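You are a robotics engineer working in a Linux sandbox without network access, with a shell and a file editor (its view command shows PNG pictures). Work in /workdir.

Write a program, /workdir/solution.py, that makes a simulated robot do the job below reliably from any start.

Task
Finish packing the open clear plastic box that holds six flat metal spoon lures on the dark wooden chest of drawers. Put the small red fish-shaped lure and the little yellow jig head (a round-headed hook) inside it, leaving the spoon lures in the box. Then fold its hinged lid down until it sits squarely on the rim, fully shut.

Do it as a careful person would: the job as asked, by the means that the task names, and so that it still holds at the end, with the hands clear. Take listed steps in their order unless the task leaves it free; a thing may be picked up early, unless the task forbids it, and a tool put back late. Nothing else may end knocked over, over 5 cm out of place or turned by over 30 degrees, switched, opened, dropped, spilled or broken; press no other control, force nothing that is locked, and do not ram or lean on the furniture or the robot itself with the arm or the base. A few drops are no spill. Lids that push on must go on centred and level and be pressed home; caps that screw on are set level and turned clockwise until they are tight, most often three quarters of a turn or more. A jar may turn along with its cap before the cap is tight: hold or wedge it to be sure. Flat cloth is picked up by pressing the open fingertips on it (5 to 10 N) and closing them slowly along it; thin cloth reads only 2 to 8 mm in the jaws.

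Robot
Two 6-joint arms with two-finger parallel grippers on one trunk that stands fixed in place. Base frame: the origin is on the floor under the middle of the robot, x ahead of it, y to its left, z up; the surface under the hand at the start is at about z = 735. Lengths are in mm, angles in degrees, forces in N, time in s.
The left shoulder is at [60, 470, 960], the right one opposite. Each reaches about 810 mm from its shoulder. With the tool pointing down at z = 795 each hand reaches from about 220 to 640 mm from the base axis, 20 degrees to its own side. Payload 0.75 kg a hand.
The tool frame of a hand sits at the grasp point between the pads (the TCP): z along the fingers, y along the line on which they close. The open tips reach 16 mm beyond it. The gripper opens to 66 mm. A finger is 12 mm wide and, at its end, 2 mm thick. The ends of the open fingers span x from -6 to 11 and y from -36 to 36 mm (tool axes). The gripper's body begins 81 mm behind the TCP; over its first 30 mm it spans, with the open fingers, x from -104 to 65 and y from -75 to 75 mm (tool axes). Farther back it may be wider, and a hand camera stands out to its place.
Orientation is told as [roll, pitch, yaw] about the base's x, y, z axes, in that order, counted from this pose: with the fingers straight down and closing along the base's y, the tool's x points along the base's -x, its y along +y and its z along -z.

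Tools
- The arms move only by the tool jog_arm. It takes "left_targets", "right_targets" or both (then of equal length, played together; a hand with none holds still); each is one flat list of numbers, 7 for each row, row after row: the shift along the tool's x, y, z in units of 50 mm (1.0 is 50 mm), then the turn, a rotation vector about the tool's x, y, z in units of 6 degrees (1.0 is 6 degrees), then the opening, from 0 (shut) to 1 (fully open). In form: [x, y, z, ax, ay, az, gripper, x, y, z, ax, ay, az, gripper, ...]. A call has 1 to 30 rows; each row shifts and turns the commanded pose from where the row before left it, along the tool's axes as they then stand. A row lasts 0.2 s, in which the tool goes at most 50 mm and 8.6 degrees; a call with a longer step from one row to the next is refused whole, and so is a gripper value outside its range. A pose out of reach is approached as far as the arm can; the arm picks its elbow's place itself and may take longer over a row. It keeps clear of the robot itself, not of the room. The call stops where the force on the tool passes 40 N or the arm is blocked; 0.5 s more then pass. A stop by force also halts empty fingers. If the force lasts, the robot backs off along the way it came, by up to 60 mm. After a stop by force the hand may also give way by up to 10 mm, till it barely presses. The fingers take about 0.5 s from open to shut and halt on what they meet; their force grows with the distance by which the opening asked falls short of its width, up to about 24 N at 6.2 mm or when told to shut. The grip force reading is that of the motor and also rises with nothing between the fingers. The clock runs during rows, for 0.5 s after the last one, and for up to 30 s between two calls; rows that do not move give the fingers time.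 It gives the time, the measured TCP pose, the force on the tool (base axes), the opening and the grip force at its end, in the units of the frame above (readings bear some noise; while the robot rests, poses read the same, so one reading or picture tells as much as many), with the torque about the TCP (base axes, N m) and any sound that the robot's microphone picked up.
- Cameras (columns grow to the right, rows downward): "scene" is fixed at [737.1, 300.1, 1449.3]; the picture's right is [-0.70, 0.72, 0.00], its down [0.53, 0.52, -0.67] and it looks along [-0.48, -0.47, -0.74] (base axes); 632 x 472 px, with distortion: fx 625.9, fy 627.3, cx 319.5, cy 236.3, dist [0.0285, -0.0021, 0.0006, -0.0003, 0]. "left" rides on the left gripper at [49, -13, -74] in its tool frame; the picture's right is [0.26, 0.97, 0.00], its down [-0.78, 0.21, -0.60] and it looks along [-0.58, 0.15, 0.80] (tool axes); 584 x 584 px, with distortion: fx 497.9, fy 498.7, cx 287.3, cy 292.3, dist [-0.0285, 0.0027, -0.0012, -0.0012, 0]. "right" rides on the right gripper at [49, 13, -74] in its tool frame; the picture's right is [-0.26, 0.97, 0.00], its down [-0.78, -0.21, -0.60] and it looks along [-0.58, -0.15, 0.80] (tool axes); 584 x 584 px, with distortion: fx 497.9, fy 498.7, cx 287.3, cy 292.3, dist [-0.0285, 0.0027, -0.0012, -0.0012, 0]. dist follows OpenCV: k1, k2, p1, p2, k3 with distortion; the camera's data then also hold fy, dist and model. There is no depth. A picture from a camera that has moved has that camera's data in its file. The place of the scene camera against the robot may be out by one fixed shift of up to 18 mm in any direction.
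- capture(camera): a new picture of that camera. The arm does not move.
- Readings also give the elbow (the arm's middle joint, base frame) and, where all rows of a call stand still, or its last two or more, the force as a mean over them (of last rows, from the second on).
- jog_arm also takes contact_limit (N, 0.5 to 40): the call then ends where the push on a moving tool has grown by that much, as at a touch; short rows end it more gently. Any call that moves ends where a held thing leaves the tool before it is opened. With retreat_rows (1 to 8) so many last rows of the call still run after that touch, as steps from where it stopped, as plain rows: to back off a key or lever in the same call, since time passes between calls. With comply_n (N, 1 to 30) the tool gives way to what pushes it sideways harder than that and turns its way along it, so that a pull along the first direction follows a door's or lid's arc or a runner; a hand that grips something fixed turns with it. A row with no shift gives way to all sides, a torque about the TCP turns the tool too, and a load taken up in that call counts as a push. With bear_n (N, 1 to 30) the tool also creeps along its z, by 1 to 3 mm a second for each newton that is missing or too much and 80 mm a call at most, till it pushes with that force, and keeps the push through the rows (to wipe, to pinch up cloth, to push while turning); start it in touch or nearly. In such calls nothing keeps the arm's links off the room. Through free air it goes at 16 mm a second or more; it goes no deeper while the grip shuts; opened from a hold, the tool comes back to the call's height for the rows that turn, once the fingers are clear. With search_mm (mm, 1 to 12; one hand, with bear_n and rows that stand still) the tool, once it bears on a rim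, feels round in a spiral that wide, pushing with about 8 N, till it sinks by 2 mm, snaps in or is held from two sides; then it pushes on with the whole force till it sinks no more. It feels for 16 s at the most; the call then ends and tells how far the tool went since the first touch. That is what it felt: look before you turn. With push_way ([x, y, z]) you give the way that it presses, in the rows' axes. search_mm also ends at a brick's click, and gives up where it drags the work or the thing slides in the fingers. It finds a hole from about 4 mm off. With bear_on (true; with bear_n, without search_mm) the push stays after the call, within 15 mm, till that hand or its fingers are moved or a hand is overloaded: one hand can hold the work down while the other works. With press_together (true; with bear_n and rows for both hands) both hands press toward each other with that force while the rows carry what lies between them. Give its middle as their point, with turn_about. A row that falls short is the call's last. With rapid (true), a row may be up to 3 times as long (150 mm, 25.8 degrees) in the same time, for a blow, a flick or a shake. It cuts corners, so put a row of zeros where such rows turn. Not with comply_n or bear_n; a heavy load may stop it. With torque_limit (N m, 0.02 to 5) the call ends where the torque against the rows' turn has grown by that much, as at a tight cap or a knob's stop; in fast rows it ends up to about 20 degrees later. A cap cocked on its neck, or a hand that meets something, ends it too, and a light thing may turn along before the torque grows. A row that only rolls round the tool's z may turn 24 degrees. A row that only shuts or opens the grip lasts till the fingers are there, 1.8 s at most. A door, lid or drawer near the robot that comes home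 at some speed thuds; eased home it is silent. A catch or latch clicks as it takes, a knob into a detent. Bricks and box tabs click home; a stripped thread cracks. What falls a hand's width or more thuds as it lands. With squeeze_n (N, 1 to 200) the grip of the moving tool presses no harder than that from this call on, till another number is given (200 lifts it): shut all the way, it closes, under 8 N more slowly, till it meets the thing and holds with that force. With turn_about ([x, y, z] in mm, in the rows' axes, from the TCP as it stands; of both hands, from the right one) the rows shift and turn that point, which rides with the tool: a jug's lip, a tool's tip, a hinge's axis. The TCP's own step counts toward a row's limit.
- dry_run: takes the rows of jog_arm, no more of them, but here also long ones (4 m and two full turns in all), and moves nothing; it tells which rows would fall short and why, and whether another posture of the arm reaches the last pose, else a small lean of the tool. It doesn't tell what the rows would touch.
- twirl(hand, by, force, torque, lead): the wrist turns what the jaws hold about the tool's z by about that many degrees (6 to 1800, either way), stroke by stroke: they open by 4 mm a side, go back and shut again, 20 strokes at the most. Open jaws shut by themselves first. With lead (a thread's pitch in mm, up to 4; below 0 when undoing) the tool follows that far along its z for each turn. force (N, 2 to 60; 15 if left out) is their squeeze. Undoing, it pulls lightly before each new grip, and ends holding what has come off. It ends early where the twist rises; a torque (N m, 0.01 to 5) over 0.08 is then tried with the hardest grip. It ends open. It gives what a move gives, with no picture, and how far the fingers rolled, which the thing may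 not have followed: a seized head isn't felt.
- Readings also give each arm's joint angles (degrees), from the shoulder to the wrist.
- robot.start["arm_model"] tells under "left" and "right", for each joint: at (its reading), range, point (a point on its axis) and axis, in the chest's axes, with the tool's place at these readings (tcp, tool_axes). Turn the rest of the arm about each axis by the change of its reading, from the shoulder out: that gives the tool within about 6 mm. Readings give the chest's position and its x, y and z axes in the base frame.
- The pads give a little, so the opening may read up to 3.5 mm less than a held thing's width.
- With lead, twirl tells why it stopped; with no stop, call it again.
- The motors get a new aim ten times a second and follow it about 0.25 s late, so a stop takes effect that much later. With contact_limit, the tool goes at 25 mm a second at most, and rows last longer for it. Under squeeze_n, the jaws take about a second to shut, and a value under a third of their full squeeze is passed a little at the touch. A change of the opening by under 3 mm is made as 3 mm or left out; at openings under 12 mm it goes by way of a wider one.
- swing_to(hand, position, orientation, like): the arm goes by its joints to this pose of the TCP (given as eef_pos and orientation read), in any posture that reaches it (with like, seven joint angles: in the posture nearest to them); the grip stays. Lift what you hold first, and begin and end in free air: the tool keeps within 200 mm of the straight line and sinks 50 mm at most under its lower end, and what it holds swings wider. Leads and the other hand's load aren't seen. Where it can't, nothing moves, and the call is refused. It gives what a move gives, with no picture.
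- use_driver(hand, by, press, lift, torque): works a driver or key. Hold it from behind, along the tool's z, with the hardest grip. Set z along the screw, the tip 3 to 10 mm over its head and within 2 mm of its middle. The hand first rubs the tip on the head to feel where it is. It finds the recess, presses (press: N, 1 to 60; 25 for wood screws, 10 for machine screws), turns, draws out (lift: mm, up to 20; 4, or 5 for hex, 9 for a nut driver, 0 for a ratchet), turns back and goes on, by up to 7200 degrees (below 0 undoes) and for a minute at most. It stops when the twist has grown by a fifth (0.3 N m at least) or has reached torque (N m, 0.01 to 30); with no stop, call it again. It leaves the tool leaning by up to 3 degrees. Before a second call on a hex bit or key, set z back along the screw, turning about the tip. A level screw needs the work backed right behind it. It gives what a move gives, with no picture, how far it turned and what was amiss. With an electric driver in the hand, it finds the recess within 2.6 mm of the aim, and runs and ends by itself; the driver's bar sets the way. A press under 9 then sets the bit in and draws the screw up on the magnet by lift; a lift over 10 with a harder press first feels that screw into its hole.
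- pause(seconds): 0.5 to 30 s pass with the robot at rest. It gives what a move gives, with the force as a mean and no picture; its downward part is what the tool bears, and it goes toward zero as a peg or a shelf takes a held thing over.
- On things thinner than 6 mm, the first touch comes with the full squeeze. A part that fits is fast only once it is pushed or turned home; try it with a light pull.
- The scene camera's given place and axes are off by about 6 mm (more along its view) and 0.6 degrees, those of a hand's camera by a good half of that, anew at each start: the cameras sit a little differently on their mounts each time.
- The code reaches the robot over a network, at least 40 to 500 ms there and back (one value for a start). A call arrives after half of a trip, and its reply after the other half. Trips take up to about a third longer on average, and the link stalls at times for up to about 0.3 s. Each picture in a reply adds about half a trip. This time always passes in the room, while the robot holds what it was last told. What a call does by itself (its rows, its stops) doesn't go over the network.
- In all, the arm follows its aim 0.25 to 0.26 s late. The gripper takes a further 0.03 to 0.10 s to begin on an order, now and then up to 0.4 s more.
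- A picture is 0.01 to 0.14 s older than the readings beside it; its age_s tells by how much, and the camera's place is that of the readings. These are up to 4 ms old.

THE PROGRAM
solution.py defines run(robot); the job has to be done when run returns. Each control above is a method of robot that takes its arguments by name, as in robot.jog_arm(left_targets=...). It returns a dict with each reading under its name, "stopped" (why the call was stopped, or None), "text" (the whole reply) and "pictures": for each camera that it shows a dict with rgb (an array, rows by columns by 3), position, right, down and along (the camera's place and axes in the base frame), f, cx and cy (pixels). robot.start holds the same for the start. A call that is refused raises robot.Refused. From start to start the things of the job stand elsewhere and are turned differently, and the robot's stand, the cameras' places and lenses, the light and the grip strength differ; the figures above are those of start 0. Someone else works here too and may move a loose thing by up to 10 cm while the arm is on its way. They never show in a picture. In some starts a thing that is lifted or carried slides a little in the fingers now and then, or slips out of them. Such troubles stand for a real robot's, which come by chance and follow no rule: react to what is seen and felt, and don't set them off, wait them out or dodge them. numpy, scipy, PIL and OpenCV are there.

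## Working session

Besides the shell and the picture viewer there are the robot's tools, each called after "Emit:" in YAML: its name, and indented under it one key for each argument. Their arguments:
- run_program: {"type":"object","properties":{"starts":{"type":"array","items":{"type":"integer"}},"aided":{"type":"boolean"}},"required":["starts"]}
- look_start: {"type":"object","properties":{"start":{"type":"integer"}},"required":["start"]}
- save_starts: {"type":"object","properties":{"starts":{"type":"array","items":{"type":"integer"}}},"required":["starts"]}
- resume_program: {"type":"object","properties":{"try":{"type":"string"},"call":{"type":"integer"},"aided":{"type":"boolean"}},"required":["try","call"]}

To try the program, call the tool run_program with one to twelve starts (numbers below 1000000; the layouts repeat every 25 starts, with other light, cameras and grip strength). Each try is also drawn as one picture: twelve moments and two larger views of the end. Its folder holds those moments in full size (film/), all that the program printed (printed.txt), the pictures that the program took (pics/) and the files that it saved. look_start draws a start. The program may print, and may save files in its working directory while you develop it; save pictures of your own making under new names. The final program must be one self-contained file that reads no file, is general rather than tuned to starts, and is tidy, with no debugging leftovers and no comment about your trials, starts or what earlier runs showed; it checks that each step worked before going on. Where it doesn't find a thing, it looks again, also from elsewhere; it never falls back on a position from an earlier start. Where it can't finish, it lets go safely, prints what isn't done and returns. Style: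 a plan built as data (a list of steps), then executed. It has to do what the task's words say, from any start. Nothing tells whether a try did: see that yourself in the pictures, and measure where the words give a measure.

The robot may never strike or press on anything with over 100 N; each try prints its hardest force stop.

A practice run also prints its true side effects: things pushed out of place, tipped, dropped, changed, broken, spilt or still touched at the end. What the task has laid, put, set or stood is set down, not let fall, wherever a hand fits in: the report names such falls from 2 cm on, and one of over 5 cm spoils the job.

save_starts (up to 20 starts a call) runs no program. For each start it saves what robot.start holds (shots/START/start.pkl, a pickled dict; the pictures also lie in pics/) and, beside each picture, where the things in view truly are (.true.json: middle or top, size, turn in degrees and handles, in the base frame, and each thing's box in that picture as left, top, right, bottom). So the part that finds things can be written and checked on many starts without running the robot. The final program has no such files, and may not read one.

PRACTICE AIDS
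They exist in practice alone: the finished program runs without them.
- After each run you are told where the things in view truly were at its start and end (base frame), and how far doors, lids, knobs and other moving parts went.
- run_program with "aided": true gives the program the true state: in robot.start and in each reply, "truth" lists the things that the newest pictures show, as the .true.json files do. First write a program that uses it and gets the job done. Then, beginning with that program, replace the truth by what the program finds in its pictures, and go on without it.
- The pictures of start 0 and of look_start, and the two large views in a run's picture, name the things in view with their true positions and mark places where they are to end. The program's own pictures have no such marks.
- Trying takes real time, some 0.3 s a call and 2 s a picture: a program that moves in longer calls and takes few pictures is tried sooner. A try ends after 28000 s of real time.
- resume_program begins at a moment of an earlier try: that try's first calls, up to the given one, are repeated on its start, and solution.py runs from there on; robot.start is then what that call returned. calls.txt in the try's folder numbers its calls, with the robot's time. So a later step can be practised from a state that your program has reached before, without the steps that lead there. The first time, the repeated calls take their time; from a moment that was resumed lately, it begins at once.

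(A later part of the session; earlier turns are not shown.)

```bash
cd /workdir; cat src/i_job.py
```

```text
class Job:
    """What is known of the scene, and the actions that the plan is made of."""

    def __init__(self, robot):
        self.robot = robot
        self.arms = {hand: Arm(robot, hand) for hand in ("left", "right")}
        self.box, self.last_seen, self.lid_moved = None, {}, False
        self.lifted, self.laid = set(), set()

    # Moving about

    def move(self, arm, goal, stride=35.0):
        """Takes an arm to joint angles by a clear way, with the other arm out of it."""
        if goal is None:
            raise Trouble(f"the {arm.hand} hand cannot reach where it has to go")
        if self.other(arm).pose()[0][1] * arm.side > -300:
            self.park(self.other(arm))
        arm.travel(plan_route(arm, self.box, goal), stride)

    def park(self, arm):
        goal = arm.solve(np.array([300, 350 * arm.side, TABLE + 290]), tool_axes(0))
        arm.travel(plan_route(arm, self.box, goal), 40)

    def withdraw(self, arm):
        """Lifts a hand straight up until it and its load are above the box's walls."""
        place, axes = arm.pose()
        height = TABLE + CARRY_LEVEL - lowest_point(axes, np.vstack([fingers(arm.width), arm.load]))
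        goal = raised(arm, place, axes, height)
        if goal is not None and height > place[2] + 3:
            arm.travel([goal], 20)
        if not arm.in_step:
            arm.take_over()

    def other(self, arm):
        return self.arms["right" if arm.hand == "left" else "left"]

    def arm_for(self, place):
        """The arm on that side of the box."""
        return self.arms["left" if place[1] > self.box.origin[1] + 20 else "right"]

    def lid_arm(self):
        return self.arms["left" if self.box.origin[1] > 0 else "right"]

    # Looking

    def scene(self):
        return View(self.robot.capture(camera="scene")["pictures"]["scene"])

    def calibrate(self, hand):
        """Finds where the camera sits on the hand, from its own fingers against the wall."""
        arm = self.arms[hand]
        arm.take_over()
        for yaw, pitch in ((0, 50), (25 * arm.side, 40), (0, 25)):
            arm.travel([arm.solve(np.array([300, 210 * arm.side, TABLE + 315]), tool_axes(yaw, pitch))], 40)
            shots = []
            for opening in (FULL_WIDTH / 2, FULL_WIDTH):
                arm.set_jaws(opening)
                shots.append((arm.look(), opening))
            mount = fit_mount(shots, *arm.mount)
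            if mount:
                arm.mount = mount
                return self.park(arm)
        raise Trouble("the fingers do not show plainly")

    def view_box(self, arm, settled=True):
        """Looks into the open box with an empty hand and takes over where it stands; gives the view and the fit."""
        box, arm.opening = self.box, FULL_WIDTH
        for turn, distance in ((-20, 340), (0, 380), (-40, 320), (15, 420)):
            self.move(arm, plan_view(arm, box, box.world([15, 0, 25]), distance, box.yaw + turn * arm.side))
            view = arm.look()
            guess = find_spoons(view, box.origin)
            fit = guess and fit_open_box(view, guess, settled)
            if fit:
                box.follow(view, fit)
                return view, fit
            if guess:
                box.origin = guess["origin"]
        raise Trouble("the open box does not show")

    def find_box(self):
        """Finds the box, and learns from it how far each hand's true pose is from its readings."""
        def glances():
            yield from (View(self.robot.start["pictures"][hand]) for hand in self.arms if self.box is None)
            for x, y in ((450, -80), (450, 80), (450, -240), (450, 240), (350, -80), (350, 80)):
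                arm = self.arms["left" if y > 0 else "right"]
                self.move(arm, plan_view(arm, None, np.array([x, y, TABLE]), 400, 0))
                yield arm.look()

        overview = find_spoons(self.scene()) or find_spoons(View(self.robot.start["pictures"]["scene"]))
        guess = overview or next(filter(None, map(find_spoons, glances())), None)
        if guess is None:
            raise Trouble("no box with spoon lures shows")
        box = self.box = Box(guess["origin"], guess["yaw"], 100.0)
        fits, yaws = {}, [overview["yaw"]] * 8 if overview else []
        for arm in (self.arms["right"], self.arms["left"]):
            fits[arm] = self.view_box(arm, settled=False)
            yaws.append(box.yaw)
        box.yaw = azimuth(sum(map(heading, yaws)))
        for arm, (view, fit) in fits.items():
            twist = box.axes @ fit["camera"].axes @ view.axes.T
            lever = view.axes @ arm.mount[1].T @ arm.mount[0]
            camera = view.place - lever + twist @ lever
            arm.twist, arm.rise = twist @ arm.twist, arm.rise + TABLE + fit["camera"].place[2] - camera[2]
            box.origin = np.r_[(camera - box.axes @ fit["camera"].place)[:2], TABLE]

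    def confirm_box(self, arm):
        """Whether the spoons that show past the hand's load lie where they should; small errors are taken up."""
        box, shifts = self.box, []
        for stripe in find_stripes(arm.look(), TABLE + SPOON_TOP):
            row = box.world(STRIPES[:3] if stripe["gold"] else STRIPES[3:])
            shifts.append(min(stripe["place"] - row, key=np.linalg.norm))
        small = [shift for shift in shifts if np.linalg.norm(shift) < 13]
        if 2 * len(small) < len(shifts):
            return False
        box.origin = box.origin + np.sum(small, axis=0) / (len(small) + 0.5)
        return True

    def sights(self, view, lure, doubt=4.0):
        """What the view shows of the lure round the box and, once it has been lifted, in it."""
        box, along = self.box, np.outer(np.arange(-18, 8, 5), self.box.axes[:, 1])
        blades = [stripe["place"] + along for stripe in find_stripes(view, TABLE + SPOON_TOP) if stripe["gold"]]

        def believable(sight):
            if not box.holds(sight["place"]):
                x, y, _ = box.local(sight["place"])
                return sight["miss"] < 1.2 and abs(x) < 230 and abs(y) < 380
            glint = any(np.linalg.norm(blade - sight["place"], axis=1).min() < 9 for blade in blades)
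            return sight["miss"] < 1.6 and lure in self.lifted and not glint

        return list(filter(believable, find_lure(view, lure, TABLE + lure.radius + 2, doubt)))

    def search(self, lure):
        """Finds the lure with a hand's camera; gives the arm, the view and the sighting."""
        def spots():
            if lure in self.last_seen:
                yield self.last_seen.pop(lure), 250
            yield from ((sight["place"], 250) for sight in self.sights(self.scene(), lure, 8.0)[:2])
            for x, y in ((-10, 170), (-70, -200), (-60, 0), (70, 170), (-60, -290), (20, -170), (-70, 200)):
                yield self.box.world([x, y, 0]), 330

        for spot, distance in spots():
            arm = self.arm_for(spot)
            arm.opening = FULL_WIDTH
            for _ in range(3):
                stand = plan_view(arm, self.box, spot, distance, self.box.yaw - 15 * arm.side)
                if stand is None:
                    break
                self.move(arm, stand)
                view = arm.look()
                sights = self.sights(view, lure)
                if not sights:
                    break
                sight = sights[0]
                near = distance < 300 and np.linalg.norm(sight["place"] - spot) < 60 and arm is self.arm_for(sight["place"])
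                if self.box.holds(sight["place"]) or near and sight["whole"] and (sight["plain"] > 0.45 or distance < 240):
                    self.last_seen[lure] = sight["place"]
                    return arm, view, sight
                spot, distance, arm = sight["place"], 210 if near else 250, self.arm_for(sight["place"])
        raise Unseen(f"the {lure.name} does not show")

    def track(self, arm, lure, sight):
        """Looks at the lure again from close by."""
        found = [s for s in find_lure(arm.look(), lure, sight["place"][2], 2.5) if s["miss"] < 1.6]
        if not found:
            raise Trouble(f"the {lure.name} is out of sight")
        fresh = min(found, key=lambda s: np.linalg.norm(s["place"] - sight["place"]))
        self.last_seen[lure] = fresh["place"]
        if fresh["plain"] < 0.5:
            fresh["yaw"] = sight["yaw"]
        if np.linalg.norm(fresh["place"] - sight["place"]) > 18 or abs(wrap(fresh["yaw"] - sight["yaw"])) > 14:
            raise Trouble(f"the {lure.name} is not where it was")
        return fresh

    # Packing

    def holder(self, lure):
        """The arm that has the lure in its jaws, if any. Jaws that have lost it are opened."""
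        for arm in self.arms.values():
            if arm.grip and arm.grip.lure is lure:
                if -6.5 < arm.width - 2 * lure.radius < 4:
                    return arm
                self.last_seen[lure] = np.r_[arm.pose()[0][:2], TABLE]
                arm.let_go()
        return None

    def pick(self, lure):
        """Takes the lure up, watching it all the way down; nothing is done if it is held or packed already."""
        if self.holder(lure):
            return
        arm, view, sight = self.search(lure)
        if self.box.holds(sight["place"]):
            return
        self.laid.discard(lure)
        axes = plan_grip(arm, self.box, lure, sight, find_clutter(view, sight["place"]))
        if axes is None:
            raise Trouble(f"no clear grip on the {lure.name}")

        def goal(gap):
            return arm.reach(grip_place(lure, sight, axes)[0] - gap * axes[:, 2], axes)

        arm.opening = lure.opening
        self.move(arm, goal(HOVER))
        sight = self.track(arm, lure, sight)
        arm.settle(goal(32), 3.0)
        sight = self.track(arm, lure, sight)
        for _ in range(4):
            arm.settle(goal(9), 2.0, 10)
            landed = arm.lower(goal(0)) > 2.5
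            sight = self.track(arm, lure, sight)
            place, now = arm.pose()
            off = (sight["place"] - place) @ now - PAD
            if abs(off[0]) < 0.5 * lure.radius and abs(off[1]) < 5 and off[2] < (7 if landed else 3.5):
                break
        else:
            raise Trouble(f"the fingers do not come to the {lure.name}")
        droop = np.clip(sight["place"][2] - TABLE - lure.radius, -6, 12)
        arm.grip = Grip(lure, (PAD + off) * [1, 0, 1], now.T @ rot([0, 0, sight["yaw"]]), arm.angles, droop)
        arm.set_jaws(0.0)
        if self.holder(lure):
            self.lifted.add(lure)
            arm.travel([goal(25)], 8, learn=False)
            self.withdraw(arm)
        if not self.holder(lure):
            raise Trouble(f"the {lure.name} is not in the jaws")

    def put(self, lure):
        """Carries the held lure over the box, lowers it to the floor and lets go."""
        arm, box = self.holder(lure), self.box
        if arm is None:
            return

        def check_held():
            if not self.holder(lure):
                raise Trouble(f"the {lure.name} has left the jaws")

        def goal(lift):
            return arm.reach(box.world(place + (lift + arm.grip.droop) * UP), box.axes @ axes)

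        for looked_again in (False, True):
            plan = plan_release(arm, box, lure, arm.grip.centre, arm.grip.turn)[1]
            if plan is None:
                raise Trouble(f"no room for the {lure.name} within reach")
            place, axes = plan
            self.move(arm, goal(CARRY_LEVEL - RELEASE_LEVEL), 25)
            check_held()
            if self.confirm_box(arm) or looked_again:
                break
            self.view_box(self.other(arm))
            check_held()
        drop = last_drop(place, axes, arm.load, fingers(lure.release))
        for lift, tolerance in ((CARRY_LEVEL - RELEASE_LEVEL - 8, 3.0), (9, 2.0)):
            arm.settle(goal(lift), tolerance, 12)
            check_held()
        if arm.lower(goal(-drop)) > drop + 8:
            raise Trouble(f"the {lure.name} does not get down to the box's floor")
        check_held()
        arm.let_go()
        self.laid.add(lure)
        self.last_seen[lure] = box.world(place * [1, 1, 0])
        self.withdraw(arm)

    def check_packed(self, lure):
        """Sees the lure lie in the box; one that was set down there and is hidden must show nowhere else."""
        box = self.box
        sights = [sight for sight in self.sights(self.view_box(self.lid_arm())[0], lure) if box.holds(sight["place"])]
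        try:
            sight = sights[0] if sights else self.search(lure)[2]
        except Unseen:
            if lure in self.laid:
                return print(f"The {lure.name} was set down in the box and shows nowhere outside it.")
            raise
        self.last_seen[lure] = sight["place"]
        if not box.holds(sight["place"]):
            raise Trouble(f"the {lure.name} lies outside the box")
        box.packed[lure] = box.local(sight["place"]), sight["yaw"] - box.yaw

    # Shutting

    def view_lid(self):
        """Finds the lid's angle once it has been moved."""
        box, arm = self.box, self.lid_arm()
        arm.opening = FULL_WIDTH
        for turn, distance in ((-20, 320), (0, 360), (-40, 300)):
            self.move(arm, plan_view(arm, box, box.world([5, 0, 40]), distance, box.yaw + turn * arm.side))
            view = arm.look()
            if find_spoons(view, box.origin):
                return self.view_box(arm)
            fit = fit_lowered_lid(view, box.origin, box.yaw)
            if fit:
                return box.follow(view, fit)
        raise Trouble("the lid does not show")

    def fold_lid(self):
        """Reaches over the lid with shut fingers and draws it down along its arc."""
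        box, arm = self.box, self.lid_arm()
        if self.lid_moved:
            self.view_lid()
        if box.angle < 20:
            return
        side = 40.0 * arm.side
        behind = on_lid([LID_SPAN[1] - 12, side, 28], box.angle)
        arm.opening = 0.0
        self.move(arm, plan_touch(arm, box, np.r_[behind[:2], HINGE[2] + TAB_END + 25]))
        arc = [on_lid([110 + angle / 12, side * min(1, angle / 60), 8 + angle / 25], angle)
               for angle in np.linspace(box.angle - 5, 8, 16)]
        arm.clicked, self.lid_moved = False, True
        arm.travel([plan_touch(arm, box, point) for point in [behind] + arc], 9)
        if sum(box.holds(stripe["place"]) for stripe in find_stripes(arm.look(), TABLE + SPOON_TOP)) > 1:
            raise Trouble("the lid has not come down")
        box.angle = 3.0

    def press_lid(self):
        """Presses on the lid just inside its front edge, a little harder each time, until the catch clicks."""
        box, arm = self.box, self.lid_arm()
        spot = on_lid([117, 0, 0], 0)
        arm.opening = 0.0
        if arm.pose()[0][2] > TABLE + 120:
            self.move(arm, plan_touch(arm, box, spot + 50 * UP))
        arm.settle(plan_touch(arm, box, spot + 24 * UP), 2.5)
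        arm.lower(plan_touch(arm, box, spot + 10 * UP))
        for _ in range(14):
            if arm.clicked or arm.force[2] > 34:
                break
            arm.nudge(-3 * UP)
        arm.travel([plan_touch(arm, box, spot + 60 * UP)], 15, learn=False)

    def check_shut(self):
        """The lid is shut if its catch has clicked and it is seen to lie level on the box."""
        self.view_lid()
        if self.box.angle > 8:
            raise Trouble(f"the lid stands open by {self.box.angle:.0f} degrees")
        if not self.lid_arm().clicked:
            raise Trouble("the catch has not clicked")

    # Ending

    def put_back(self):
        """Lays whatever a hand still holds down where it was taken from."""
        for arm in self.arms.values():
            if arm.grip and self.holder(arm.grip.lure):
                place, axes = arm.pose(arm.grip.source)
                self.move(arm, arm.reach(place - HOVER * axes[:, 2], axes), 25)
                arm.settle(arm.reach(place + 9 * UP, axes), 2.0, 12)
                arm.lower(arm.grip.source)
                arm.let_go()

    def clear_hands(self):
        for arm in self.arms.values():
            self.withdraw(arm)
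            self.park(arm)

    def back_off(self):
        for arm in self.arms.values():
            self.withdraw(arm)


# Each step: what it is for, how often it may be tried, and its actions; an action raises Trouble if its check fails.
PLAN = [
    ("measure the left hand's camera", 2, [(Job.calibrate, "left")]),
    ("measure the right hand's camera", 2, [(Job.calibrate, "right")]),
    ("find the box", 3, [(Job.find_box,)]),
    ("put the red lure into the box", 8, [(Job.pick, CRANKBAIT), (Job.put, CRANKBAIT), (Job.check_packed, CRANKBAIT)]),
    ("put the jig head into the box", 8, [(Job.pick, JIG), (Job.put, JIG), (Job.check_packed, JIG)]),
    ("shut the lid", 3, [(Job.fold_lid,), (Job.press_lid,), (Job.check_shut,)]),
]
ENDING = [
    ("let go of what is held", 3, [(Job.put_back,)]),
    ("take the hands away", 3, [(Job.clear_hands,)]),
]


def attempt(job, aim, tries, actions):
    """Carries out one step, backing off and starting it anew when something goes wrong; tells whether it worked."""
    for number in range(tries):
        try:
            if number:
                job.back_off()
            for action, *arguments in actions:
                action(job, *arguments)
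            return True
        except (Trouble, job.robot.Refused) as trouble:
            print(f"Trying to {aim}: {trouble}.")
    return False


def run(robot):
    job = Job(robot)
    undone = list(itertools.dropwhile(lambda step: attempt(job, *step), PLAN))
    undone += [step for step in ENDING if not attempt(job, *step)]
    if undone:
        print("Not done:", "; ".join(aim for aim, _, _ in undone))
    else:
        print("Done: both lures are in the box and its lid is shut.")
```

```bash
cd /workdir; cat src/c_view.py src/d_hand.py src/e_box.py
```

```text
class View:
    """One undistorted picture with a pinhole camera; axes has the columns right, down, along."""

    def __init__(self, picture):
        self.focal = np.array([picture["f"], picture.get("fy", picture["f"])], float)
        self.centre = np.array([picture["cx"], picture["cy"]], float)
        self.place = np.array(picture["position"], float)
        axes = np.array([picture["right"], picture["down"], picture["along"]], float).T
        self.axes = Rotation.from_matrix(axes).as_matrix()
        lens = np.array([[self.focal[0], 0, self.centre[0]], [0, self.focal[1], self.centre[1]], [0, 0, 1]])
        rgb = np.ascontiguousarray(picture["rgb"][:, :, :3]).astype(np.float32)
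        self.size = np.array(rgb.shape[1::-1])
        maps = cv2.initUndistortRectifyMap(lens, np.array(picture.get("dist", np.zeros(5)), float), None, lens,
                                           tuple(int(n) for n in self.size), cv2.CV_32FC1)
        rgb = cv2.remap(rgb, *maps, cv2.INTER_LINEAR, borderMode=cv2.BORDER_REPLICATE)
        self.rgb = cv2.GaussianBlur(rgb, (0, 0), 0.8)
        self.free = np.ones(rgb.shape[:2], np.uint8)

    def moved(self, place, axes):
        """The same picture, taken to come from another pose."""
        other = copy.copy(self)
        other.place, other.axes = place, axes
        return other

    def project(self, points):
        local = (np.asarray(points, float) - self.place) @ self.axes
        return local[..., :2] / np.maximum(local[..., 2:], 1.0) * self.focal + self.centre

    def ray(self, pixels):
        flat = (np.asarray(pixels, float) - self.centre) / self.focal
        return np.concatenate([flat, np.ones_like(flat[..., :1])], -1) @ self.axes.T

    def on_plane(self, pixels, height):
        ray = self.ray(pixels)
        return self.place + ray * (height - self.place[2]) / np.minimum(ray[..., 2:], -0.05)

    def sample(self, image, pixels):
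        grid = np.asarray(pixels, np.float32).reshape(-1, pixels.shape[-2], 2)
        values = cv2.remap(image, grid, None, cv2.INTER_LINEAR, borderMode=cv2.BORDER_REPLICATE)
        return values.reshape(pixels.shape[:-1] + image.shape[2:])

    def shows(self, pixels, margin=3):
        """Which pixels lie inside the picture and are not covered by the hand's own fingers."""
        inside = np.all((pixels >= margin) & (pixels < self.size - margin), -1)
        x, y = np.moveaxis(np.clip(pixels, 0, self.size - 1).astype(int), -1, 0)
        return inside & (self.free[y, x] > 0)

    def redness(self):
        r, g, _ = cv2.split(self.rgb)
        return (r - g) / (r + g + 20)

    def yellowness(self):
        r, g, b = cv2.split(self.rgb)
        return (np.minimum(r, g) - b) / (np.minimum(r, g) + b + 30)


def blobs(mask, least):
    """Pixel coordinates of each connected patch of the mask."""
    count, labels, stats, _ = cv2.connectedComponentsWithStats(mask.astype(np.uint8), connectivity=4)
    for label in range(1, count):
        x, y, w, h, area = stats[label]
        if area >= least:
            rows, columns = np.nonzero(labels[y:y + h, x:x + w] == label)
            yield np.c_[columns + x, rows + y].astype(float)


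def footprint(points):
    """Middle, long axis, length and width of the ellipse that matches a level patch of points."""
    middle = points.mean(0)
    spread, axes = np.linalg.eigh(np.cov((points - middle)[:, :2].T))
    width, length = 4 * np.sqrt(np.maximum(spread, 0))
    return middle, np.r_[axes[:, 1], 0.0], length, width


def find_edges(view, image, pixels, normals, reach, falling=False):
    """Shift along each normal to the best edge within reach, and that edge's strength."""
    steps = np.arange(-reach - 1, reach + 1.01, 0.5)
    tangents = normals @ [[0, 1], [-1, 0]]
    line = pixels[:, None] + normals[:, None] * steps[:, None]
    profile = sum(view.sample(image, line + side * tangents[:, None]) for side in (-2, 0, 2)) / 3
    slope = (profile[:, 2:] - profile[:, :-2]).reshape(len(pixels), len(steps) - 2, -1)
    slope = np.maximum(-slope[..., 0], 0) if falling else np.linalg.norm(slope, axis=-1)
    steps = steps[1:-1]
    peak = (slope[:, 1:-1] >= slope[:, :-2]) & (slope[:, 1:-1] > slope[:, 2:])
    best = 1 + np.argmax(peak * np.sqrt(slope[:, 1:-1]) * np.exp(-0.5 * (steps[1:-1] / reach) ** 2), 1)
    before, at, after = (slope[np.arange(len(pixels)), best + k] for k in (-1, 0, 1))
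    fine = np.clip(0.25 * (after - before) / np.maximum(2 * at - before - after, 1e-6), -0.5, 0.5)
    return steps[best] + fine, at * peak.any(1)


def edge_samples(view, segments, spacing=10.0):
    """Points along 3-D segments, about a spacing of pixels apart, with their normals in the picture."""
    points, normals, owners = [], [], []
    for index, (a, b) in enumerate(segments):
        span = np.diff(view.project([a, b]), axis=0)[0]
        count = int(np.clip(np.linalg.norm(span) / spacing, 2, 40))
        points.append(a + (b - a) * ((np.arange(count) + 0.5) / count)[:, None])
        normals.append(np.tile(np.array([span[1], -span[0]]) / max(np.linalg.norm(span), 1e-6), (count, 1)))
        owners += [index] * count
    return np.vstack(points), np.vstack(normals), np.array(owners)


def find_stripes(view, height):
    """The red stripes of the spoon lures: pixel, place at the given height, and whether the blade is gold."""
    red, yellow, found = view.redness(), view.yellowness(), []
    green = np.ascontiguousarray(view.rgb[:, :, 1])
    chroma = view.rgb[:, :, 0] - green
    for level in (90, 70, 55, 42, 30):
        for pixels in blobs((chroma > level) & (red > level / 330) & (view.free > 0), 8):
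            if len(pixels) > 6000 or not view.shows(pixels, 2).all():
                continue
            middle, axis, length, width = footprint(view.on_plane(pixels, height))
            if not (14 < length < 32 and width < 9 and length > 2.2 * width):
                continue
            along = np.linspace(-5, 5, 5)[:, None] * axis
            across = np.cross(UP, axis) * 5
            core, left, right = (view.project(middle + along + k * across) for k in (0, 1, -1))
            flank = [view.sample(green, side).mean() for side in (left, right)]
            if min(flank) < 1.05 * view.sample(green, core).mean() or max(flank) < 1.25 * view.sample(green, core).mean():
                continue
            if all(np.linalg.norm(middle - other["place"]) > 12 for other in found):
                gold = view.sample(yellow, np.vstack([left, right])).mean() > 0.16
                found.append(dict(pixel=view.project(middle), place=middle, axis=axis, gold=gold, length=length))
    return found


def finger_edges(width):
    """The fingers' outline as the hand's camera sees it (tool frame), and a point inside the finger for each edge."""
    edges, inner = [], []
    for side in (1, -1):
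        front, back, outer, shank, heel = (np.array([x, side * (width / 2 + y), z]) for x, y, z in (
            (8.85, 0, 16), (-1.25, 0, 16), (8.85, 2.2, 16), (16.2, 17.6, -20), (-17.7, 4.6, -30)))
        for a, b, trim in ((outer, shank, 0.03), (front, back, 0.12), (back, heel, 0.03)):
            edges.append((a + (b - a) * trim, b - (b - a) * trim))
            inner.append([3, side * (width / 2 + 3), -5])
    return edges, np.array(inner)


def finger_points(width):
    """Corners of one finger's cross-sections from the tip to the rail (tool frame, the finger on the +y side)."""
    sections = ((16, -1.5, 9, 0, 2.5), (0, -7, 13.5, 1.5, 9.5), (-20, -14.5, 20, 3.5, 18),
                (-45, -24, 32, 5, 29), (-62, -24, 32, 5, 36), (-81, -22, 28, 5, 40))
    return np.array([[[x, width / 2 + y, z] for x in (x0, x1) for y in (y0, y1)] for z, x0, x1, y0, y1 in sections])


def fit_mount(shots, place, axes):
    """Pose of a hand's camera in the tool frame, from the fingers' outline in (view, width) pairs; None if unclear."""
    def outline(view, width, shift):
        camera = view.moved(place + shift[:3], rot(shift[3:]) @ axes)
        edges, inner = finger_edges(width)
        points, normals, owners = edge_samples(camera, edges, 6.0)
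        pixels = camera.project(points)
        normals *= np.sign(((camera.project(inner)[owners] - pixels) * normals).sum(1))[:, None]
        seen = np.all((pixels > 8) & (pixels < view.size - 8), 1)
        return points[seen], pixels[seen], normals[seen]

    greys = [np.log(view.rgb.mean(2) + 30) for view, _ in shots]
    sideways = np.arange(-9, 9.1, 0.75)
    grid = np.array(list(itertools.product(sideways, sideways, np.arange(-12, 12.1, 2)))) @ axes.T
    score = -np.linalg.norm(grid, axis=1) * 1e-3
    for (view, width), grey in zip(shots, greys):
        points, _, normals = outline(view, width, np.zeros(6))
        pixels = view.moved(place, axes).project(points[::2] - grid[:, None])
        step = view.sample(grey, pixels - 3 * normals[::2]) - view.sample(grey, pixels + 3 * normals[::2])
        score += np.clip(step, -0.2, 0.6).mean(1)
    shift = np.r_[grid[np.argmax(score)], 0, 0, 0]
    for reach in (6, 3, 2):
        marks = []
        for (view, width), grey in zip(shots, greys):
            points, pixels, normals = outline(view, width, shift)
            offset, strength = find_edges(view, grey, pixels, normals, reach, falling=True)
            marks.append((view, points, pixels + normals * offset[:, None], normals, strength > 0.04))

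        def misses(x):
            return np.concatenate([((view.moved(place + x[:3], rot(x[3:]) @ axes).project(points) - pixels) * normals)
                                   .sum(1)[good] for view, points, pixels, normals, good in marks])

        shift = least_squares(lambda x: np.r_[misses(x), x / [4, 4, 4, 0.15, 0.15, 0.15]], shift, loss="soft_l1").x
    share = np.sum(np.abs(misses(shift)) < 1.5) / sum(len(mark[1]) for mark in marks)
    return (place + shift[:3], rot(shift[3:]) @ axes) if share > 0.65 else None


def mask_fingers(view, mount, width):
    """Marks the part of a hand camera's picture that its own fingers cover."""
    camera = view.moved(*mount)
    for side in (1, -1):
        sections = finger_points(width)[:4] * [1, side, 1]
        for pair in zip(sections, sections[1:]):
            hull = cv2.convexHull(np.clip(camera.project(np.vstack(pair)), -4000, 4000).astype(np.int32))
            cv2.fillConvexPoly(view.free, hull, 0)
    view.free = cv2.erode(view.free, np.ones((7, 7), np.uint8))


# The box's frame: origin under its middle on the chest's top, x toward the hinge, y along the hinge, z up.
BOX_HALF = np.array([63.0, 88.0])
BOX_HEIGHT, BOX_WALL = 50.0, 3.0
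HINGE = np.array([65.0, 0.0, 52.0])
LID_SPAN, LID_HALF_THICKNESS, TAB_END, TAB_HALF = (4.3, 129.8), 1.0, 144.0, 19.0
SPOON_TOP, SPOON_PITCH, SPOON_ROW = 9.5, 35.0, 40.0
STRIPES = np.array([[x * SPOON_PITCH, y * SPOON_ROW + 6, SPOON_TOP] for y in (-1, 1) for x in (-1, 0, 1)])


def spoon_distance(points):
    """Level distance from points (box frame) to the nearest spoon's blade; below zero over a blade."""
    x, y = np.abs(points[..., 0]), np.abs(np.abs(points[..., 1]) - SPOON_ROW)
    return np.hypot(np.minimum(x, np.abs(x - SPOON_PITCH)), np.maximum(y - 12.5, 0)) - 9.5


def lid_axes(angle):
    """Columns: out from the hinge along the lid, along the hinge, and out of the lid's top face."""
    c, s = np.cos(np.radians(angle)), np.sin(np.radians(angle))
    return np.array([[-c, 0, s], [0, 1, 0], [s, 0, c]])


def on_lid(points, angle):
    return HINGE + np.asarray(points, float) @ lid_axes(angle).T


def lid_edges(eye, angle):
    """The lid's silhouette from the eye (box frame), as segments in the lid's frame."""
    eye, half, edges = (eye - HINGE) @ lid_axes(angle), LID_HALF_THICKNESS, []
    near = half * np.sign(eye[2])
    low, high = LID_SPAN
    for s, y0, y1, outward in ((low, -80, 80, -1), (high, -85, -TAB_HALF - 3, 1), (high, TAB_HALF + 3, 85, 1),
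                               (TAB_END, 3 - TAB_HALF, TAB_HALF - 3, 1)):
        t = -near if (eye[0] - s) * outward > 0 else near
        edges.append((np.array([s, y0, t]), np.array([s, y1, t])))
    for y in (-BOX_HALF[1], BOX_HALF[1]):
        t = -near if (eye[1] - y) * y > 0 else near
        edges.append((np.array([low + 3, y, t]), np.array([high - 3, y, t])))
    return edges


def lid_outline(camera, angle, spacing=9.0):
    """Visible points of the lid's silhouette (lid frame) with their pixels and normals."""
    edges = [on_lid(edge, angle) for edge in lid_edges(camera.place, angle)]
    points, normals, _ = edge_samples(camera, edges, spacing)
    pixels = camera.project(points)
    seen = camera.shows(pixels, 5) & ((points - camera.place) @ camera.axes[:, 2] > 20)
    return ((points - HINGE) @ lid_axes(angle))[seen], pixels[seen], normals[seen]


def find_spoons(view, near=None):
    """Place and heading of the box as its spoons give them, with the spoons (box frame) and their pixels; or None.

    Where the spoons in view fit in more than one way, the place that is closest to near is taken.
    """
    stripes = find_stripes(view, TABLE + SPOON_TOP)
    places = np.array([stripe["place"] for stripe in stripes]).reshape(-1, 3)
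    gold, best = [stripe["gold"] for stripe in stripes], (2.2, None)
    for i, j in itertools.combinations(range(len(stripes)), 2):
        for a, b in itertools.permutations(range(len(STRIPES)), 2):
            seen, known = places[j] - places[i], STRIPES[b] - STRIPES[a]
            scale = np.linalg.norm(seen) / np.linalg.norm(known)
            if gold[i] != (a < 3) or gold[j] != (b < 3) or not 0.8 < scale < 1.25:
                continue
            turn = rot([0, 0, azimuth(seen) - azimuth(known)])
            apart = np.linalg.norm(places[:, None] - places[i] - scale * (STRIPES - STRIPES[a]) @ turn.T, axis=2)
            pairs = [(k, n) for k, n in enumerate(apart.argmin(1)) if apart[k, n] < 11 and gold[k] == (n < 3)
                     and abs(stripes[k]["axis"] @ turn[:, 1]) > 0.9]
            score = sum(1 - apart[k, n] / 40 for k, n in pairs)
            if near is not None:
                score -= min(0.4, np.linalg.norm(places[i] - scale * turn @ STRIPES[a] - near) / 100)
            if score > best[0] and len({n < 3 for _, n in pairs}) == 2:
                best = score, pairs
    if best[1] is None:
        return None
    seen, spoons = places[[k for k, _ in best[1]]], STRIPES[[n for _, n in best[1]]]
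    yaw = np.angle(np.vdot((spoons - spoons.mean(0)) @ [1, 1j, 0], (seen - seen.mean(0)) @ [1, 1j, 0]), deg=True)
    origin = seen.mean(0) - rot([0, 0, yaw]) @ spoons.mean(0)
    return dict(origin=origin, yaw=yaw, spoons=spoons, pixels=view.project(seen))


def fit_lid(view, guess, angles, doubt):
    """The camera's pose in the box's frame and the lid's angle, from the lid's outline and any spoons in the guess.

    angles: the lid angles to start from; doubt: how far the guess may be off sideways and in height (mm),
    in tilt and in heading (degrees), and how far the spoons may be off their places (mm). None if nothing fits.
    """
    turn = rot([0, 0, guess["yaw"]])
    place, axes = (view.place - guess["origin"]) @ turn, turn.T @ view.axes
    spoon_pixels = 0.5 + doubt[4] * view.focal[0] / np.linalg.norm(place)
    image = np.sqrt(view.rgb)

    def camera(x):
        return view.moved(place + x[:3], rot(x[3:6]) @ axes)

    def spoon_misses(x):
        return np.r_[(camera(x).project(guess["spoons"]) - guess["pixels"]).ravel() / spoon_pixels,
                     x[:6] / np.array(doubt)[[0, 0, 1, 2, 2, 3]]]

    def refine(x):
        angle = x[6]
        for reach in (16, 10, 6, 3):
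            points, pixels, normals = lid_outline(camera(x), x[6])
            if len(points) < 20:
                return None
            offset, strength = find_edges(view, image, pixels, normals, reach)
            targets, weight = pixels + normals * offset[:, None], np.minimum(strength / 0.5, 1) * (strength > 0.1)

            def edge_misses(x):
                return ((camera(x).project(on_lid(points, x[6])) - targets) * normals).sum(1)

            x = least_squares(lambda x: np.r_[spoon_misses(x), edge_misses(x) * weight / (0.5 * reach), (x[6] - angle) / 8],
                              x, loss="cauchy").x
        hits = (np.abs(edge_misses(x)) < 1.5) & (weight > 0)
        return dict(camera=camera(x), angle=float(x[6]), support=weight @ hits) if hits.mean() > 0.7 else None

    start = least_squares(spoon_misses, np.zeros(6), loss="soft_l1").x
    return best_fit(refine(np.r_[start, angle]) for angle in angles)


def best_fit(fits):
    return max(filter(None, fits), key=lambda fit: fit["support"], default=None)


def fit_open_box(view, guess, settled):
    """The fit of an open box; settled tells that the hand's pose has been corrected and the spoons may have moved."""
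    return fit_lid(view, guess, range(70, 113, 6), (80, 6, 1.5, 20, 1.5) if settled else (80, 10, 4, 20, 0.3))


def fit_lowered_lid(view, origin, yaw):
    """The fit of a lid that hides the spoons, on a box that stands near the origin."""
    guesses = [dict(origin=origin + (x, y, 0), yaw=yaw, spoons=np.zeros((0, 3)), pixels=np.zeros((0, 2)))
               for x, y in ((0, 0), (-9, -9), (-9, 9), (9, -9), (9, 9))]
    return best_fit(fit_lid(view, guess, (0, 15), (10, 3, 1.5, 4, 0)) for guess in guesses)
```

```bash
cd /workdir; cat src/f_lure.py src/g_room.py src/h_plan.py
```

```text
def red_signal(view):
    r, g, b = cv2.split(view.rgb)
    return (r - g) * (np.abs(b - g) < 0.45 * (r - g))


def yellow_signal(view):
    r, g, b = cv2.split(view.rgb)
    return np.minimum(r, g) - b - np.maximum(g - r, 0) - 2 * np.maximum(r - 1.5 * g, 0)


class Lure:
    """A lure's shape. Its frame has the origin where it is gripped and x toward the hook."""

    def __init__(self, name, signal, profile, trim, keel, lane, slant, wire=()):
        around = np.radians(np.arange(0, 360, 15))
        self.name, self.signal, self.lane, self.slant = name, signal, lane, slant
        self.body = np.vstack([np.c_[np.full(len(around), x), r * np.cos(around), r * np.sin(around)]
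                               for x, r in profile])
        self.radius, self.length = self.body[:, 2].max(), np.ptp(self.body[:, 0])
        self.opening, self.release = 2 * self.radius + 17, 2 * self.radius + 7
        self.wire = np.array(wire, float)
        self.hull = np.vstack([self.body[::6], trim])
        self.keel = np.c_[keel, np.zeros(len(keel))]


# trim: the ends of lip and hook; keel: where it needs free floor; lane: how far from the box's middle line it is to lie;
# slant: how far off square the jaws may be.
CRANKBAIT = Lure("red lure", red_signal, [(-22, 2), (-17.3, 6.3), (-3.2, 9.2), (12, 8.2), (32.8, 3.3), (38, 1.3)],
                 trim=[(-37, -7, -5), (-37, 7, -5), (51, -5, 0), (51, 5, 0)],
                 keel=[(-14, 0), (-3, 0), (8, 0), (19, 0)], lane=SPOON_ROW, slant=12)
JIG = Lure("jig head", yellow_signal, [(-5.65 * np.cos(a), 5.65 * np.sin(a)) for a in np.linspace(0, np.pi, 13)],
           trim=[(17, 0, -1), (30, -13, -2), (30, 13, -2), (35, 0, -2)],
           keel=[(20, 0), (29, -11), (29, 11)] + [11 * heading(a)[:2] for a in range(0, 360, 45)],
           lane=0, slant=36,
           wire=[(8, 0, -1), (27, 0, -2), (33, 3.3, -2), (34, 9, -2), (29.5, 13, -2), (21, 12, -2)])
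COMPASS = np.array([heading(a)[:2] for a in range(0, 360, 10)]).T


def fit_body(view, lure, pixels, height, doubt):
    """Place and heading of a lure whose outline matches a patch of pixels; None if the patch has another shape."""
    extents = pixels @ COMPASS
    ends = pixels[extents.argmax(0)]
    extents = extents.max(0) + 0.3
    seen = np.all([view.shows(ends + step, 1) for step in 2 * COMPASS.T[::9]], 0)
    if seen.mean() < 0.55:
        return None
    middle, axis, _, _ = footprint(view.on_plane(pixels, height))
    pixel_mm = np.linalg.norm(middle - view.place) / view.focal[0]

    def misses(x):
        outline = view.project(x[:3] + lure.body @ rot([0, 0, x[3]]).T)
        return ((outline @ COMPASS).max(0) - extents)[seen]

    headings = [0.0] if len(lure.wire) else [azimuth(axis), azimuth(-axis)]
    fit = min((least_squares(lambda x: np.r_[misses(x) / 3, (x[2] - height) / doubt, (x[3] - yaw) / 60],
                             np.r_[middle, yaw], loss="soft_l1") for yaw in headings), key=lambda fit: fit.cost)
    miss = np.percentile(np.abs(misses(fit.x)), 80) * pixel_mm / (0.07 * lure.radius + 0.9 * pixel_mm)
    miss = np.hypot(miss, (fit.x[2] - height) / (4 * doubt + 5))
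    return dict(place=fit.x[:3], yaw=fit.x[3], miss=miss, whole=seen.all()) if miss < 3 else None


def find_hook(view, wire, place):
    """Heading of the thin dark hook that leaves a jig's ball, and how plainly it shows (0 to 1)."""
    grey, best = np.log(view.rgb[:, :, 1] + 15), (0.0, 0.0)
    yaws = np.arange(0, 360, 2.0)
    turns = Rotation.from_euler("z", yaws[:, None], degrees=True).as_matrix()
    for side in (1, -1):
        points, normals = [], []
        for a, b in zip(wire * [1, side, 1], wire[1:] * [1, side, 1]):
            points.append(np.linspace(a, b, int(np.linalg.norm(b - a) / 1.2), endpoint=False))
            normals.append(np.tile(np.cross(UP, unit(b - a)), (len(points[-1]), 1)))
        line = np.vstack(points) + np.arange(-3, 3.1, 0.75)[:, None, None] * np.vstack(normals)
        pixels = view.project(place + np.einsum("tij,knj->ktni", turns, line))
        profile = view.sample(grey, pixels)
        ridge = (np.minimum(profile[:-6], profile[6:]) - profile[3:-3]).max(0)
        score = (np.clip(ridge / 0.25, -0.3, 1) * view.shows(pixels[4])).mean(1)
        best = max(best, (score.max(), yaws[score.argmax()]))
    return best[1], best[0]


def find_lure(view, lure, height, doubt):
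    """Everything in the picture that has the lure's colour, shape and size at about that height, best first."""
    signal, found, tried = lure.signal(view) * view.free, [], np.zeros(view.free.shape, bool)
    for level in (135, 110, 85, 60, 42):
        for pixels in blobs(signal > level, 10):
            x, y = pixels.astype(int).T
            _, _, length, width = footprint(view.on_plane(pixels, height))
            if tried[y, x].any() or not (0.45 < length / lure.length < 1.9 and 1 < width / lure.radius < 4):
                continue
            for share in (0.45, 0.6, 0.75):  # a higher cut parts the lure from a duller thing that it touches
                inside = signal > share * np.percentile(signal[y, x], 60)
                labels = cv2.connectedComponents(inside.astype(np.uint8), connectivity=4)[1]
                patch = labels == np.bincount(labels[y, x], labels[y, x] > 0).argmax()
                outline = np.argwhere(patch)[:, ::-1].astype(float)
                if footprint(view.on_plane(outline, height))[2] < 1.7 * lure.length:
                    break
            tried |= patch
            sight = fit_body(view, lure, outline, height, doubt)
            if sight:
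                sight["plain"] = 1.0
                if len(lure.wire):
                    sight["yaw"], sight["plain"] = find_hook(view, lure.wire, sight["place"])
                found.append(sight)
    return sorted(found, key=lambda sight: sight["miss"] - sight["plain"])


def find_clutter(view, place):
    """Spots round a lure on green paper where something else shows, each with a weight; dark grey counts most."""
    span = np.arange(-60, 60.1, 2.0)
    spots = place + np.stack(np.meshgrid(span, span, [0.0]), -1)[:, :, 0]
    pixels = view.project(spots)
    r, g, b = cv2.split(view.sample(view.rgb, pixels))
    green, shown = g / (r + b + 10), view.shows(pixels)
    paper = np.percentile(green[20:41, 20:41], 75)
    other = cv2.morphologyEx((shown & (green < paper - 0.09) & (paper > 0.54)).astype(np.uint8), cv2.MORPH_OPEN,
                             np.ones((5, 5), np.uint8)) > 0
    return spots[other], np.where((g < 90) & (r < 1.15 * g), 1.0, 0.3)[other]


def block_points(x, y, z, spacing=17.0):
    """Points on the faces of a block given by its three spans."""
    grid = np.stack(np.meshgrid(*(np.linspace(a, b, int((b - a) / spacing) + 2) for a, b in (x, y, z))), -1)
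    return np.unique(np.vstack([grid.take(end, axis).reshape(-1, 3) for axis in range(3) for end in (0, -1)]), axis=0)


def block_distance(points, low, high):
    x, y, z = (np.maximum(np.maximum(low[k] - points[..., k], points[..., k] - high[k]), 0) for k in range(3))
    return np.sqrt(x * x + y * y + z * z)


# The gripper behind its fingers (tool frame): rail, long bracket and wrist; and the camera's housing (camera frame).
HAND_BODY = np.vstack([block_points((-28, 44), (-75, 75), (-111, -79)), block_points((-120, -30), (-26, 26), (-145, -92)),
                       block_points((-35, 35), (-35, 35), (-235, -111), 36)])
CAMERA_BODY = block_points((-25, 25), (-22, 22), (-26, 0), 12)


def fingers(width):
    """Points on both fingers (tool frame)."""
    sections = finger_points(width)
    finger = np.vstack([np.linspace(a, b, 3, endpoint=False).reshape(-1, 3) for a, b in zip(sections, sections[1:])])
    return np.vstack([finger, finger * [1, -1, 1]])


def hand_shape(arm, width, load=()):
    """Points of the whole hand with what it holds (tool frame), and the berth that each of them should get."""
    points = np.vstack([fingers(width), HAND_BODY, arm.mount[0] + CAMERA_BODY @ arm.mount[1].T])
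    berth = np.r_[5.0 + 0.065 * np.linalg.norm(points, axis=1), np.full(len(load), 5.0)]
    return np.vstack([points, np.reshape(load, (-1, 3))]), berth


def lowest_point(axes, points):
    return float((points @ axes[2]).min())


class Box:
    """Where the box stands, how far its lid is open, and the place and heading (box frame) of lures seen in it."""

    def __init__(self, origin, yaw, angle):
        self.origin, self.yaw, self.angle, self.packed = np.array(origin, float), yaw, angle, {}

    @property
    def axes(self):
        return rot([0, 0, self.yaw])

    def world(self, points):
        return self.origin + np.asarray(points, float) @ self.axes.T

    def local(self, points):
        return (np.asarray(points, float) - self.origin) @ self.axes

    def holds(self, place):
        return bool(np.all(np.abs(self.local(place)[:2]) < BOX_HALF - BOX_WALL))

    def follow(self, view, fit):
        """Takes over place, heading and lid angle from a fit in a view."""
        self.yaw, self.angle = rotvec(view.axes @ fit["camera"].axes.T)[2], fit["angle"]
        self.origin = np.r_[(view.place - self.axes @ fit["camera"].place)[:2], TABLE]

    def free_floor(self, points):
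        """Level distance from points (box frame) to the nearest spoon or packed lure, its hook included."""
        distance = spoon_distance(points)
        for lure, (place, yaw) in self.packed.items():
            along = (points - place) * [1, 1, 0] @ rot([0, 0, yaw])
            ends = lure.hull.min(0) * [1, 0, 0], lure.hull.max(0) * [1, 0, 0]
            distance = np.minimum(distance, block_distance(along, *ends) - 0.6 * lure.radius)
        return distance

    def room(self, places, axes, shape):
        """By how much (mm) a hand at these places keeps more than its berth from all that it must not touch.

        That is the walls, the lid, the packed lures, the robot's own plate and the unseen space behind the box.
        """
        points = np.asarray(places)[..., None, :] + shape[0] @ axes.T
        local, far = self.local(points), 2000.0
        flat = (local - HINGE) @ lid_axes(self.angle)
        beside = np.maximum(np.abs(local[..., 0]) - BOX_HALF[0], np.abs(local[..., 1]) - BOX_HALF[1])
        gaps = [np.hypot(np.maximum(np.maximum(beside, -BOX_WALL - beside), 0), np.maximum(local[..., 2] - BOX_HEIGHT, 0)),
                block_distance(flat, [0, -BOX_HALF[1], -1.5], [LID_SPAN[1], BOX_HALF[1], 1.5]),
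                block_distance(flat, [0, -TAB_HALF, -1.5], [TAB_END, TAB_HALF, 1.5]),
                block_distance(points, [-far, -far, -far], [210, far, 845]),
                block_distance(local, [175, -far, -far], [far, far, 200])]
        gaps += [block_distance((local - place) @ rot([0, 0, yaw]), lure.body.min(0), lure.body.max(0))
                 for lure, (place, yaw) in self.packed.items()]
        return (np.min(gaps, 0) - shape[1]).min(-1)


PAD = np.array([3.3, 0.0, 8.5])  # where a lure's axis should lie between the fingertips (tool frame)
FINGERTIP = np.array([3.8, 0.0, 16.0])
HOVER = 70.0  # a grasp is approached from this far back along the fingers
CARRY_LEVEL, RELEASE_LEVEL, CLUTTER_LEVEL = 72.0, 10.0, 42.0  # heights of the hand's lowest point over the table


def cheapest(options, judge):
    """The least (cost, result) of (base cost, option) pairs; judge(option, budget) gives (extra cost, result) or None."""
    best = (np.inf, None)
    for cost, option in sorted(options, key=lambda pair: pair[0]):
        if cost >= best[0]:
            break
        verdict = judge(option, best[0] - cost)
        if verdict and cost + verdict[0] < best[0]:
            best = cost + verdict[0], verdict[1]
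    return best


def crowding(room):
    """Cost of a clearance: nothing with room to spare, and forbidding when over 3 mm of the berth are lost."""
    return np.where(room > -3, 1.5 * np.maximum(0, 7 - room) + 6 * np.maximum(0, -room), np.inf)


def plan_view(arm, box, target, distance, yaw):
    """Joint angles from which the hand's camera sees the target from about that distance and heading."""
    shape = hand_shape(arm, FULL_WIDTH)

    def judge(option, _):
        turn, pitch, roll, extra = option
        axes = tool_axes(yaw + turn, pitch, roll)
        place = target - axes @ (arm.mount[0] + (distance + extra) * arm.mount[1] @ unit([0, -0.18, 1]))
        angles = arm.solve(place, axes, SPARE) if box is None or box.room(place, axes, shape) > 12 else None
        return None if angles is None else (0.5 * max(0, arm.stretch(place, axes) - EASY_REACH), angles)

    options = itertools.product((0, -20, 20, -40, 40), (0, 10, 20, -10), (0, -10, 10, -20, 20), (0, 40, 80))
    return cheapest([(np.abs(option) @ [0.3, 1, 1, 0.2], option) for option in options], judge)[1]


def plan_release(arm, box, lure, centre, turn, yaw_step=10):
    """Cost and tool pose (box frame) for setting down a lure held at a centre and turn (tool frame).

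    The lure is to lie as level as may be, in its lane and between the spoons, where it will not roll.
    """
    load, lift = centre + lure.hull @ turn.T, (CARRY_LEVEL - RELEASE_LEVEL) * UP
    shape = hand_shape(arm, lure.release, load)
    turns = itertools.product(range(-180, 180, yaw_step), range(-36, 37, 6), range(-18, 19, 9))
    yaw, pitch, roll = np.array(list(turns)).T
    axes = Rotation.from_euler("ZXY", np.c_[yaw, roll, -pitch], degrees=True).as_matrix() @ DOWN
    middle = axes @ centre
    height = RELEASE_LEVEL - (axes[:, 2] @ np.vstack([load, fingers(lure.release)]).T).min(1)
    spots = np.array(list(itertools.product(np.arange(-8, 5) * SPOON_PITCH / 6, range(-35, 57, 7), [0])))
    places = spots + np.c_[-middle[:, :2], height][:, None]
    keel = spots[:, None] + (lure.keel @ turn.T @ axes.transpose(0, 2, 1))[:, None]
    perch = 4 * np.clip(9 - box.free_floor(keel), 0, 12).mean(-1) + np.abs(np.abs(spots[:, 1]) - lure.lane)
    fall = height + middle[:, 2] - RELEASE_LEVEL - lure.radius
    wrist_turn = np.abs(wrap(yaw + box.yaw - azimuth(box.origin - arm.shoulder)))
    costs = 0.3 * np.abs(pitch) + 0.5 * np.abs(roll) + 0.02 * wrist_turn + 1.5 * fall + 0.15 * fall ** 2
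    stretch = np.maximum(*(arm.stretch(box.world(places + end), (box.axes @ axes)[:, None]) for end in (-7 * UP, lift)))
    costs = costs[:, None] + perch + 0.3 * np.maximum(stretch - EASY_REACH, 0)
    costs[stretch > WRIST_REACH - SPARE] = np.inf

    def judge(k, budget):
        turned, extra, room = box.axes @ axes[k], costs[k] - costs[k].min(), np.full(len(spots), 99.0)
        for every, share in ((7, 0), (1, 0), (2, 0.3), (2, 0.6), (2, 1)):
            live = extra + crowding(room) < budget
            if not live.any():
                return None
            room[live] = np.minimum(room[live], box.room(box.world(places[k, live] + share * lift), turned,
                                                         [part[::every] for part in shape]))
        extra = extra + crowding(room)
        for n in np.argsort(extra)[:3]:
            ends = box.world(places[k, n] + [-7 * UP, lift])
            if extra[n] < budget and all(arm.solve(end, turned, SPARE) is not None for end in ends):
                return extra[n], (places[k, n], axes[k])
        return None

    return cheapest(zip(costs.min(1), range(len(axes))), judge)


def last_drop(place, axes, load, tips):
    """How far the hand is to sink from a pose (box frame): till it bears lightly on the floor, or is just over a spoon."""
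    load, tips = place + load @ axes.T, place + tips @ axes.T
    gaps = np.r_[load[:, 2] - np.interp(spoon_distance(load), [-2, 4], [SPOON_TOP, BOX_WALL - 6]),
                 tips[:, 2] - np.interp(spoon_distance(tips), [2, 7], [SPOON_TOP + 2, BOX_WALL - 6])]
    return max(float(gaps.min()), -2.0)


def grip_place(lure, sight, axes):
    """Tool place that has the lure between the pads, and how far it stays back to keep a fingertip off the ground."""
    back = max(0.0, -lowest_point(axes, fingers(lure.opening) - PAD) - lure.radius - 0.8)
    return sight["place"] - axes @ (PAD + [0, 0, back]), back


def plan_grip(arm, box, lure, sight, clutter):
    """Tool axes for taking the lure across its axis, clear of what lies round it and fit for setting it down."""
    shape, (spots, weights) = hand_shape(arm, lure.opening), clutter

    @functools.cache
    def release_cost(flip, pitch):
        return plan_release(arm, box, lure, PAD, tool_axes(flip, pitch).T, yaw_step=30)[0]

    def judge(option, budget):
        flip, slant, pitch, roll = option
        axes = tool_axes(sight["yaw"] + flip + slant, pitch, roll)
        place, back = grip_place(lure, sight, axes)
        cost = 4 * back + crowding(box.room(place - np.outer([0, 35, HOVER], axes[:, 2]), axes, shape).min())
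        if len(spots):
            low = place + shape[0] @ axes.T
            gaps = np.linalg.norm(spots[:, None, :2] - low[low[:, 2] < TABLE + 36, :2], axis=2).min(1)
            cost += 0.03 * weights @ np.maximum(0, 10 - gaps)
        ends = place - np.outer([0, HOVER], axes[:, 2])
        if cost >= budget or back > 4 or any(arm.solve(end, axes, SPARE) is None for end in ends):
            return None
        return cost + min(release_cost(flip, pitch), 300), axes

    outward = azimuth(sight["place"] - arm.shoulder)
    options = itertools.product((0, 180), np.linspace(-lure.slant, lure.slant, 7), range(-24, 25, 8), range(-15, 16, 5))
    return cheapest([(12 * (slant / lure.slant) ** 2 + 0.4 * abs(pitch) + abs(roll)
                      + 0.04 * abs(wrap(sight["yaw"] + flip - outward)), (flip, slant, pitch, roll))
                     for flip, slant, pitch, roll in options], judge)[1]


def raised(arm, place, axes, height):
    """Joint angles for a pose lifted to a height, drawn in toward the shoulder as far as the reach demands."""
    inward = unit((arm.shoulder - place) * [1, 1, 0])
    for pull in range(0, 121, 10):
        angles = arm.solve(np.r_[place[:2], max(height, place[2])] + pull * inward, axes)
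        if angles is not None:
            return angles
    return None


def plan_route(arm, box, goal):
    """Joint goals that lead to the goal clear of the box and above what lies on the table, as low as may be."""
    if box is None:
        return [goal]
    shape = hand_shape(arm, max(arm.width, arm.opening), arm.load)
    (a, a_axes), (b, b_axes) = arm.pose(), arm.pose(goal)
    back = (a + b) / 2 - 70 * box.axes[:, 0]

    def room(angles):
        place, axes = arm.pose(angles)
        return min(place[2] + lowest_point(axes, shape[0]) - TABLE - CLUTTER_LEVEL, box.room(place, axes, shape), 8.0)

    needed, best = min(room(arm.angles), room(goal)) - 1.5, (-np.inf, None)
    for lift in (0, 30, 60, 100, 150, 200):
        height = min(a[2], b[2]) + lift
        for middle in ([], [(a, b_axes)], [(b, a_axes)], [(back, a_axes), (back, b_axes)]):
            route = [raised(arm, *pose, height) for pose in [(a, a_axes), *middle, (b, b_axes)]] + [goal]
            if any(via is None for via in route):
                continue
            least = min(room(angles) for p, q in zip([arm.angles] + route, route)
                        for angles in np.linspace(p, q, int(np.abs(q - p) @ [0.9, 0.9, 0.7, 0.3, 0.3, 0.2]) + 2))
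            if least >= needed:
                return route
            best = max(best, (least, route), key=lambda pair: pair[0])
    if best[0] < needed - 8:
        raise Trouble(f"no clear way for the {arm.hand} hand")
    return best[1]


def plan_touch(arm, box, point):
    """Joint angles that put the shut fingertips at a point of the box's frame, as upright as the reach allows."""
    point = box.world(point)
    tipping = np.cross(unit((point - arm.shoulder) * [1, 1, 0]), UP)
    for lean in range(0, 46):
        axes = rot(lean * tipping) @ tool_axes(box.yaw)
        place = point - axes @ FINGERTIP
        angles = arm.solve(place, axes) if arm.stretch(place, axes) < EASY_REACH + 0.7 * lean else None
        if angles is not None:
            return angles
    raise Trouble("the lid is out of reach")
```

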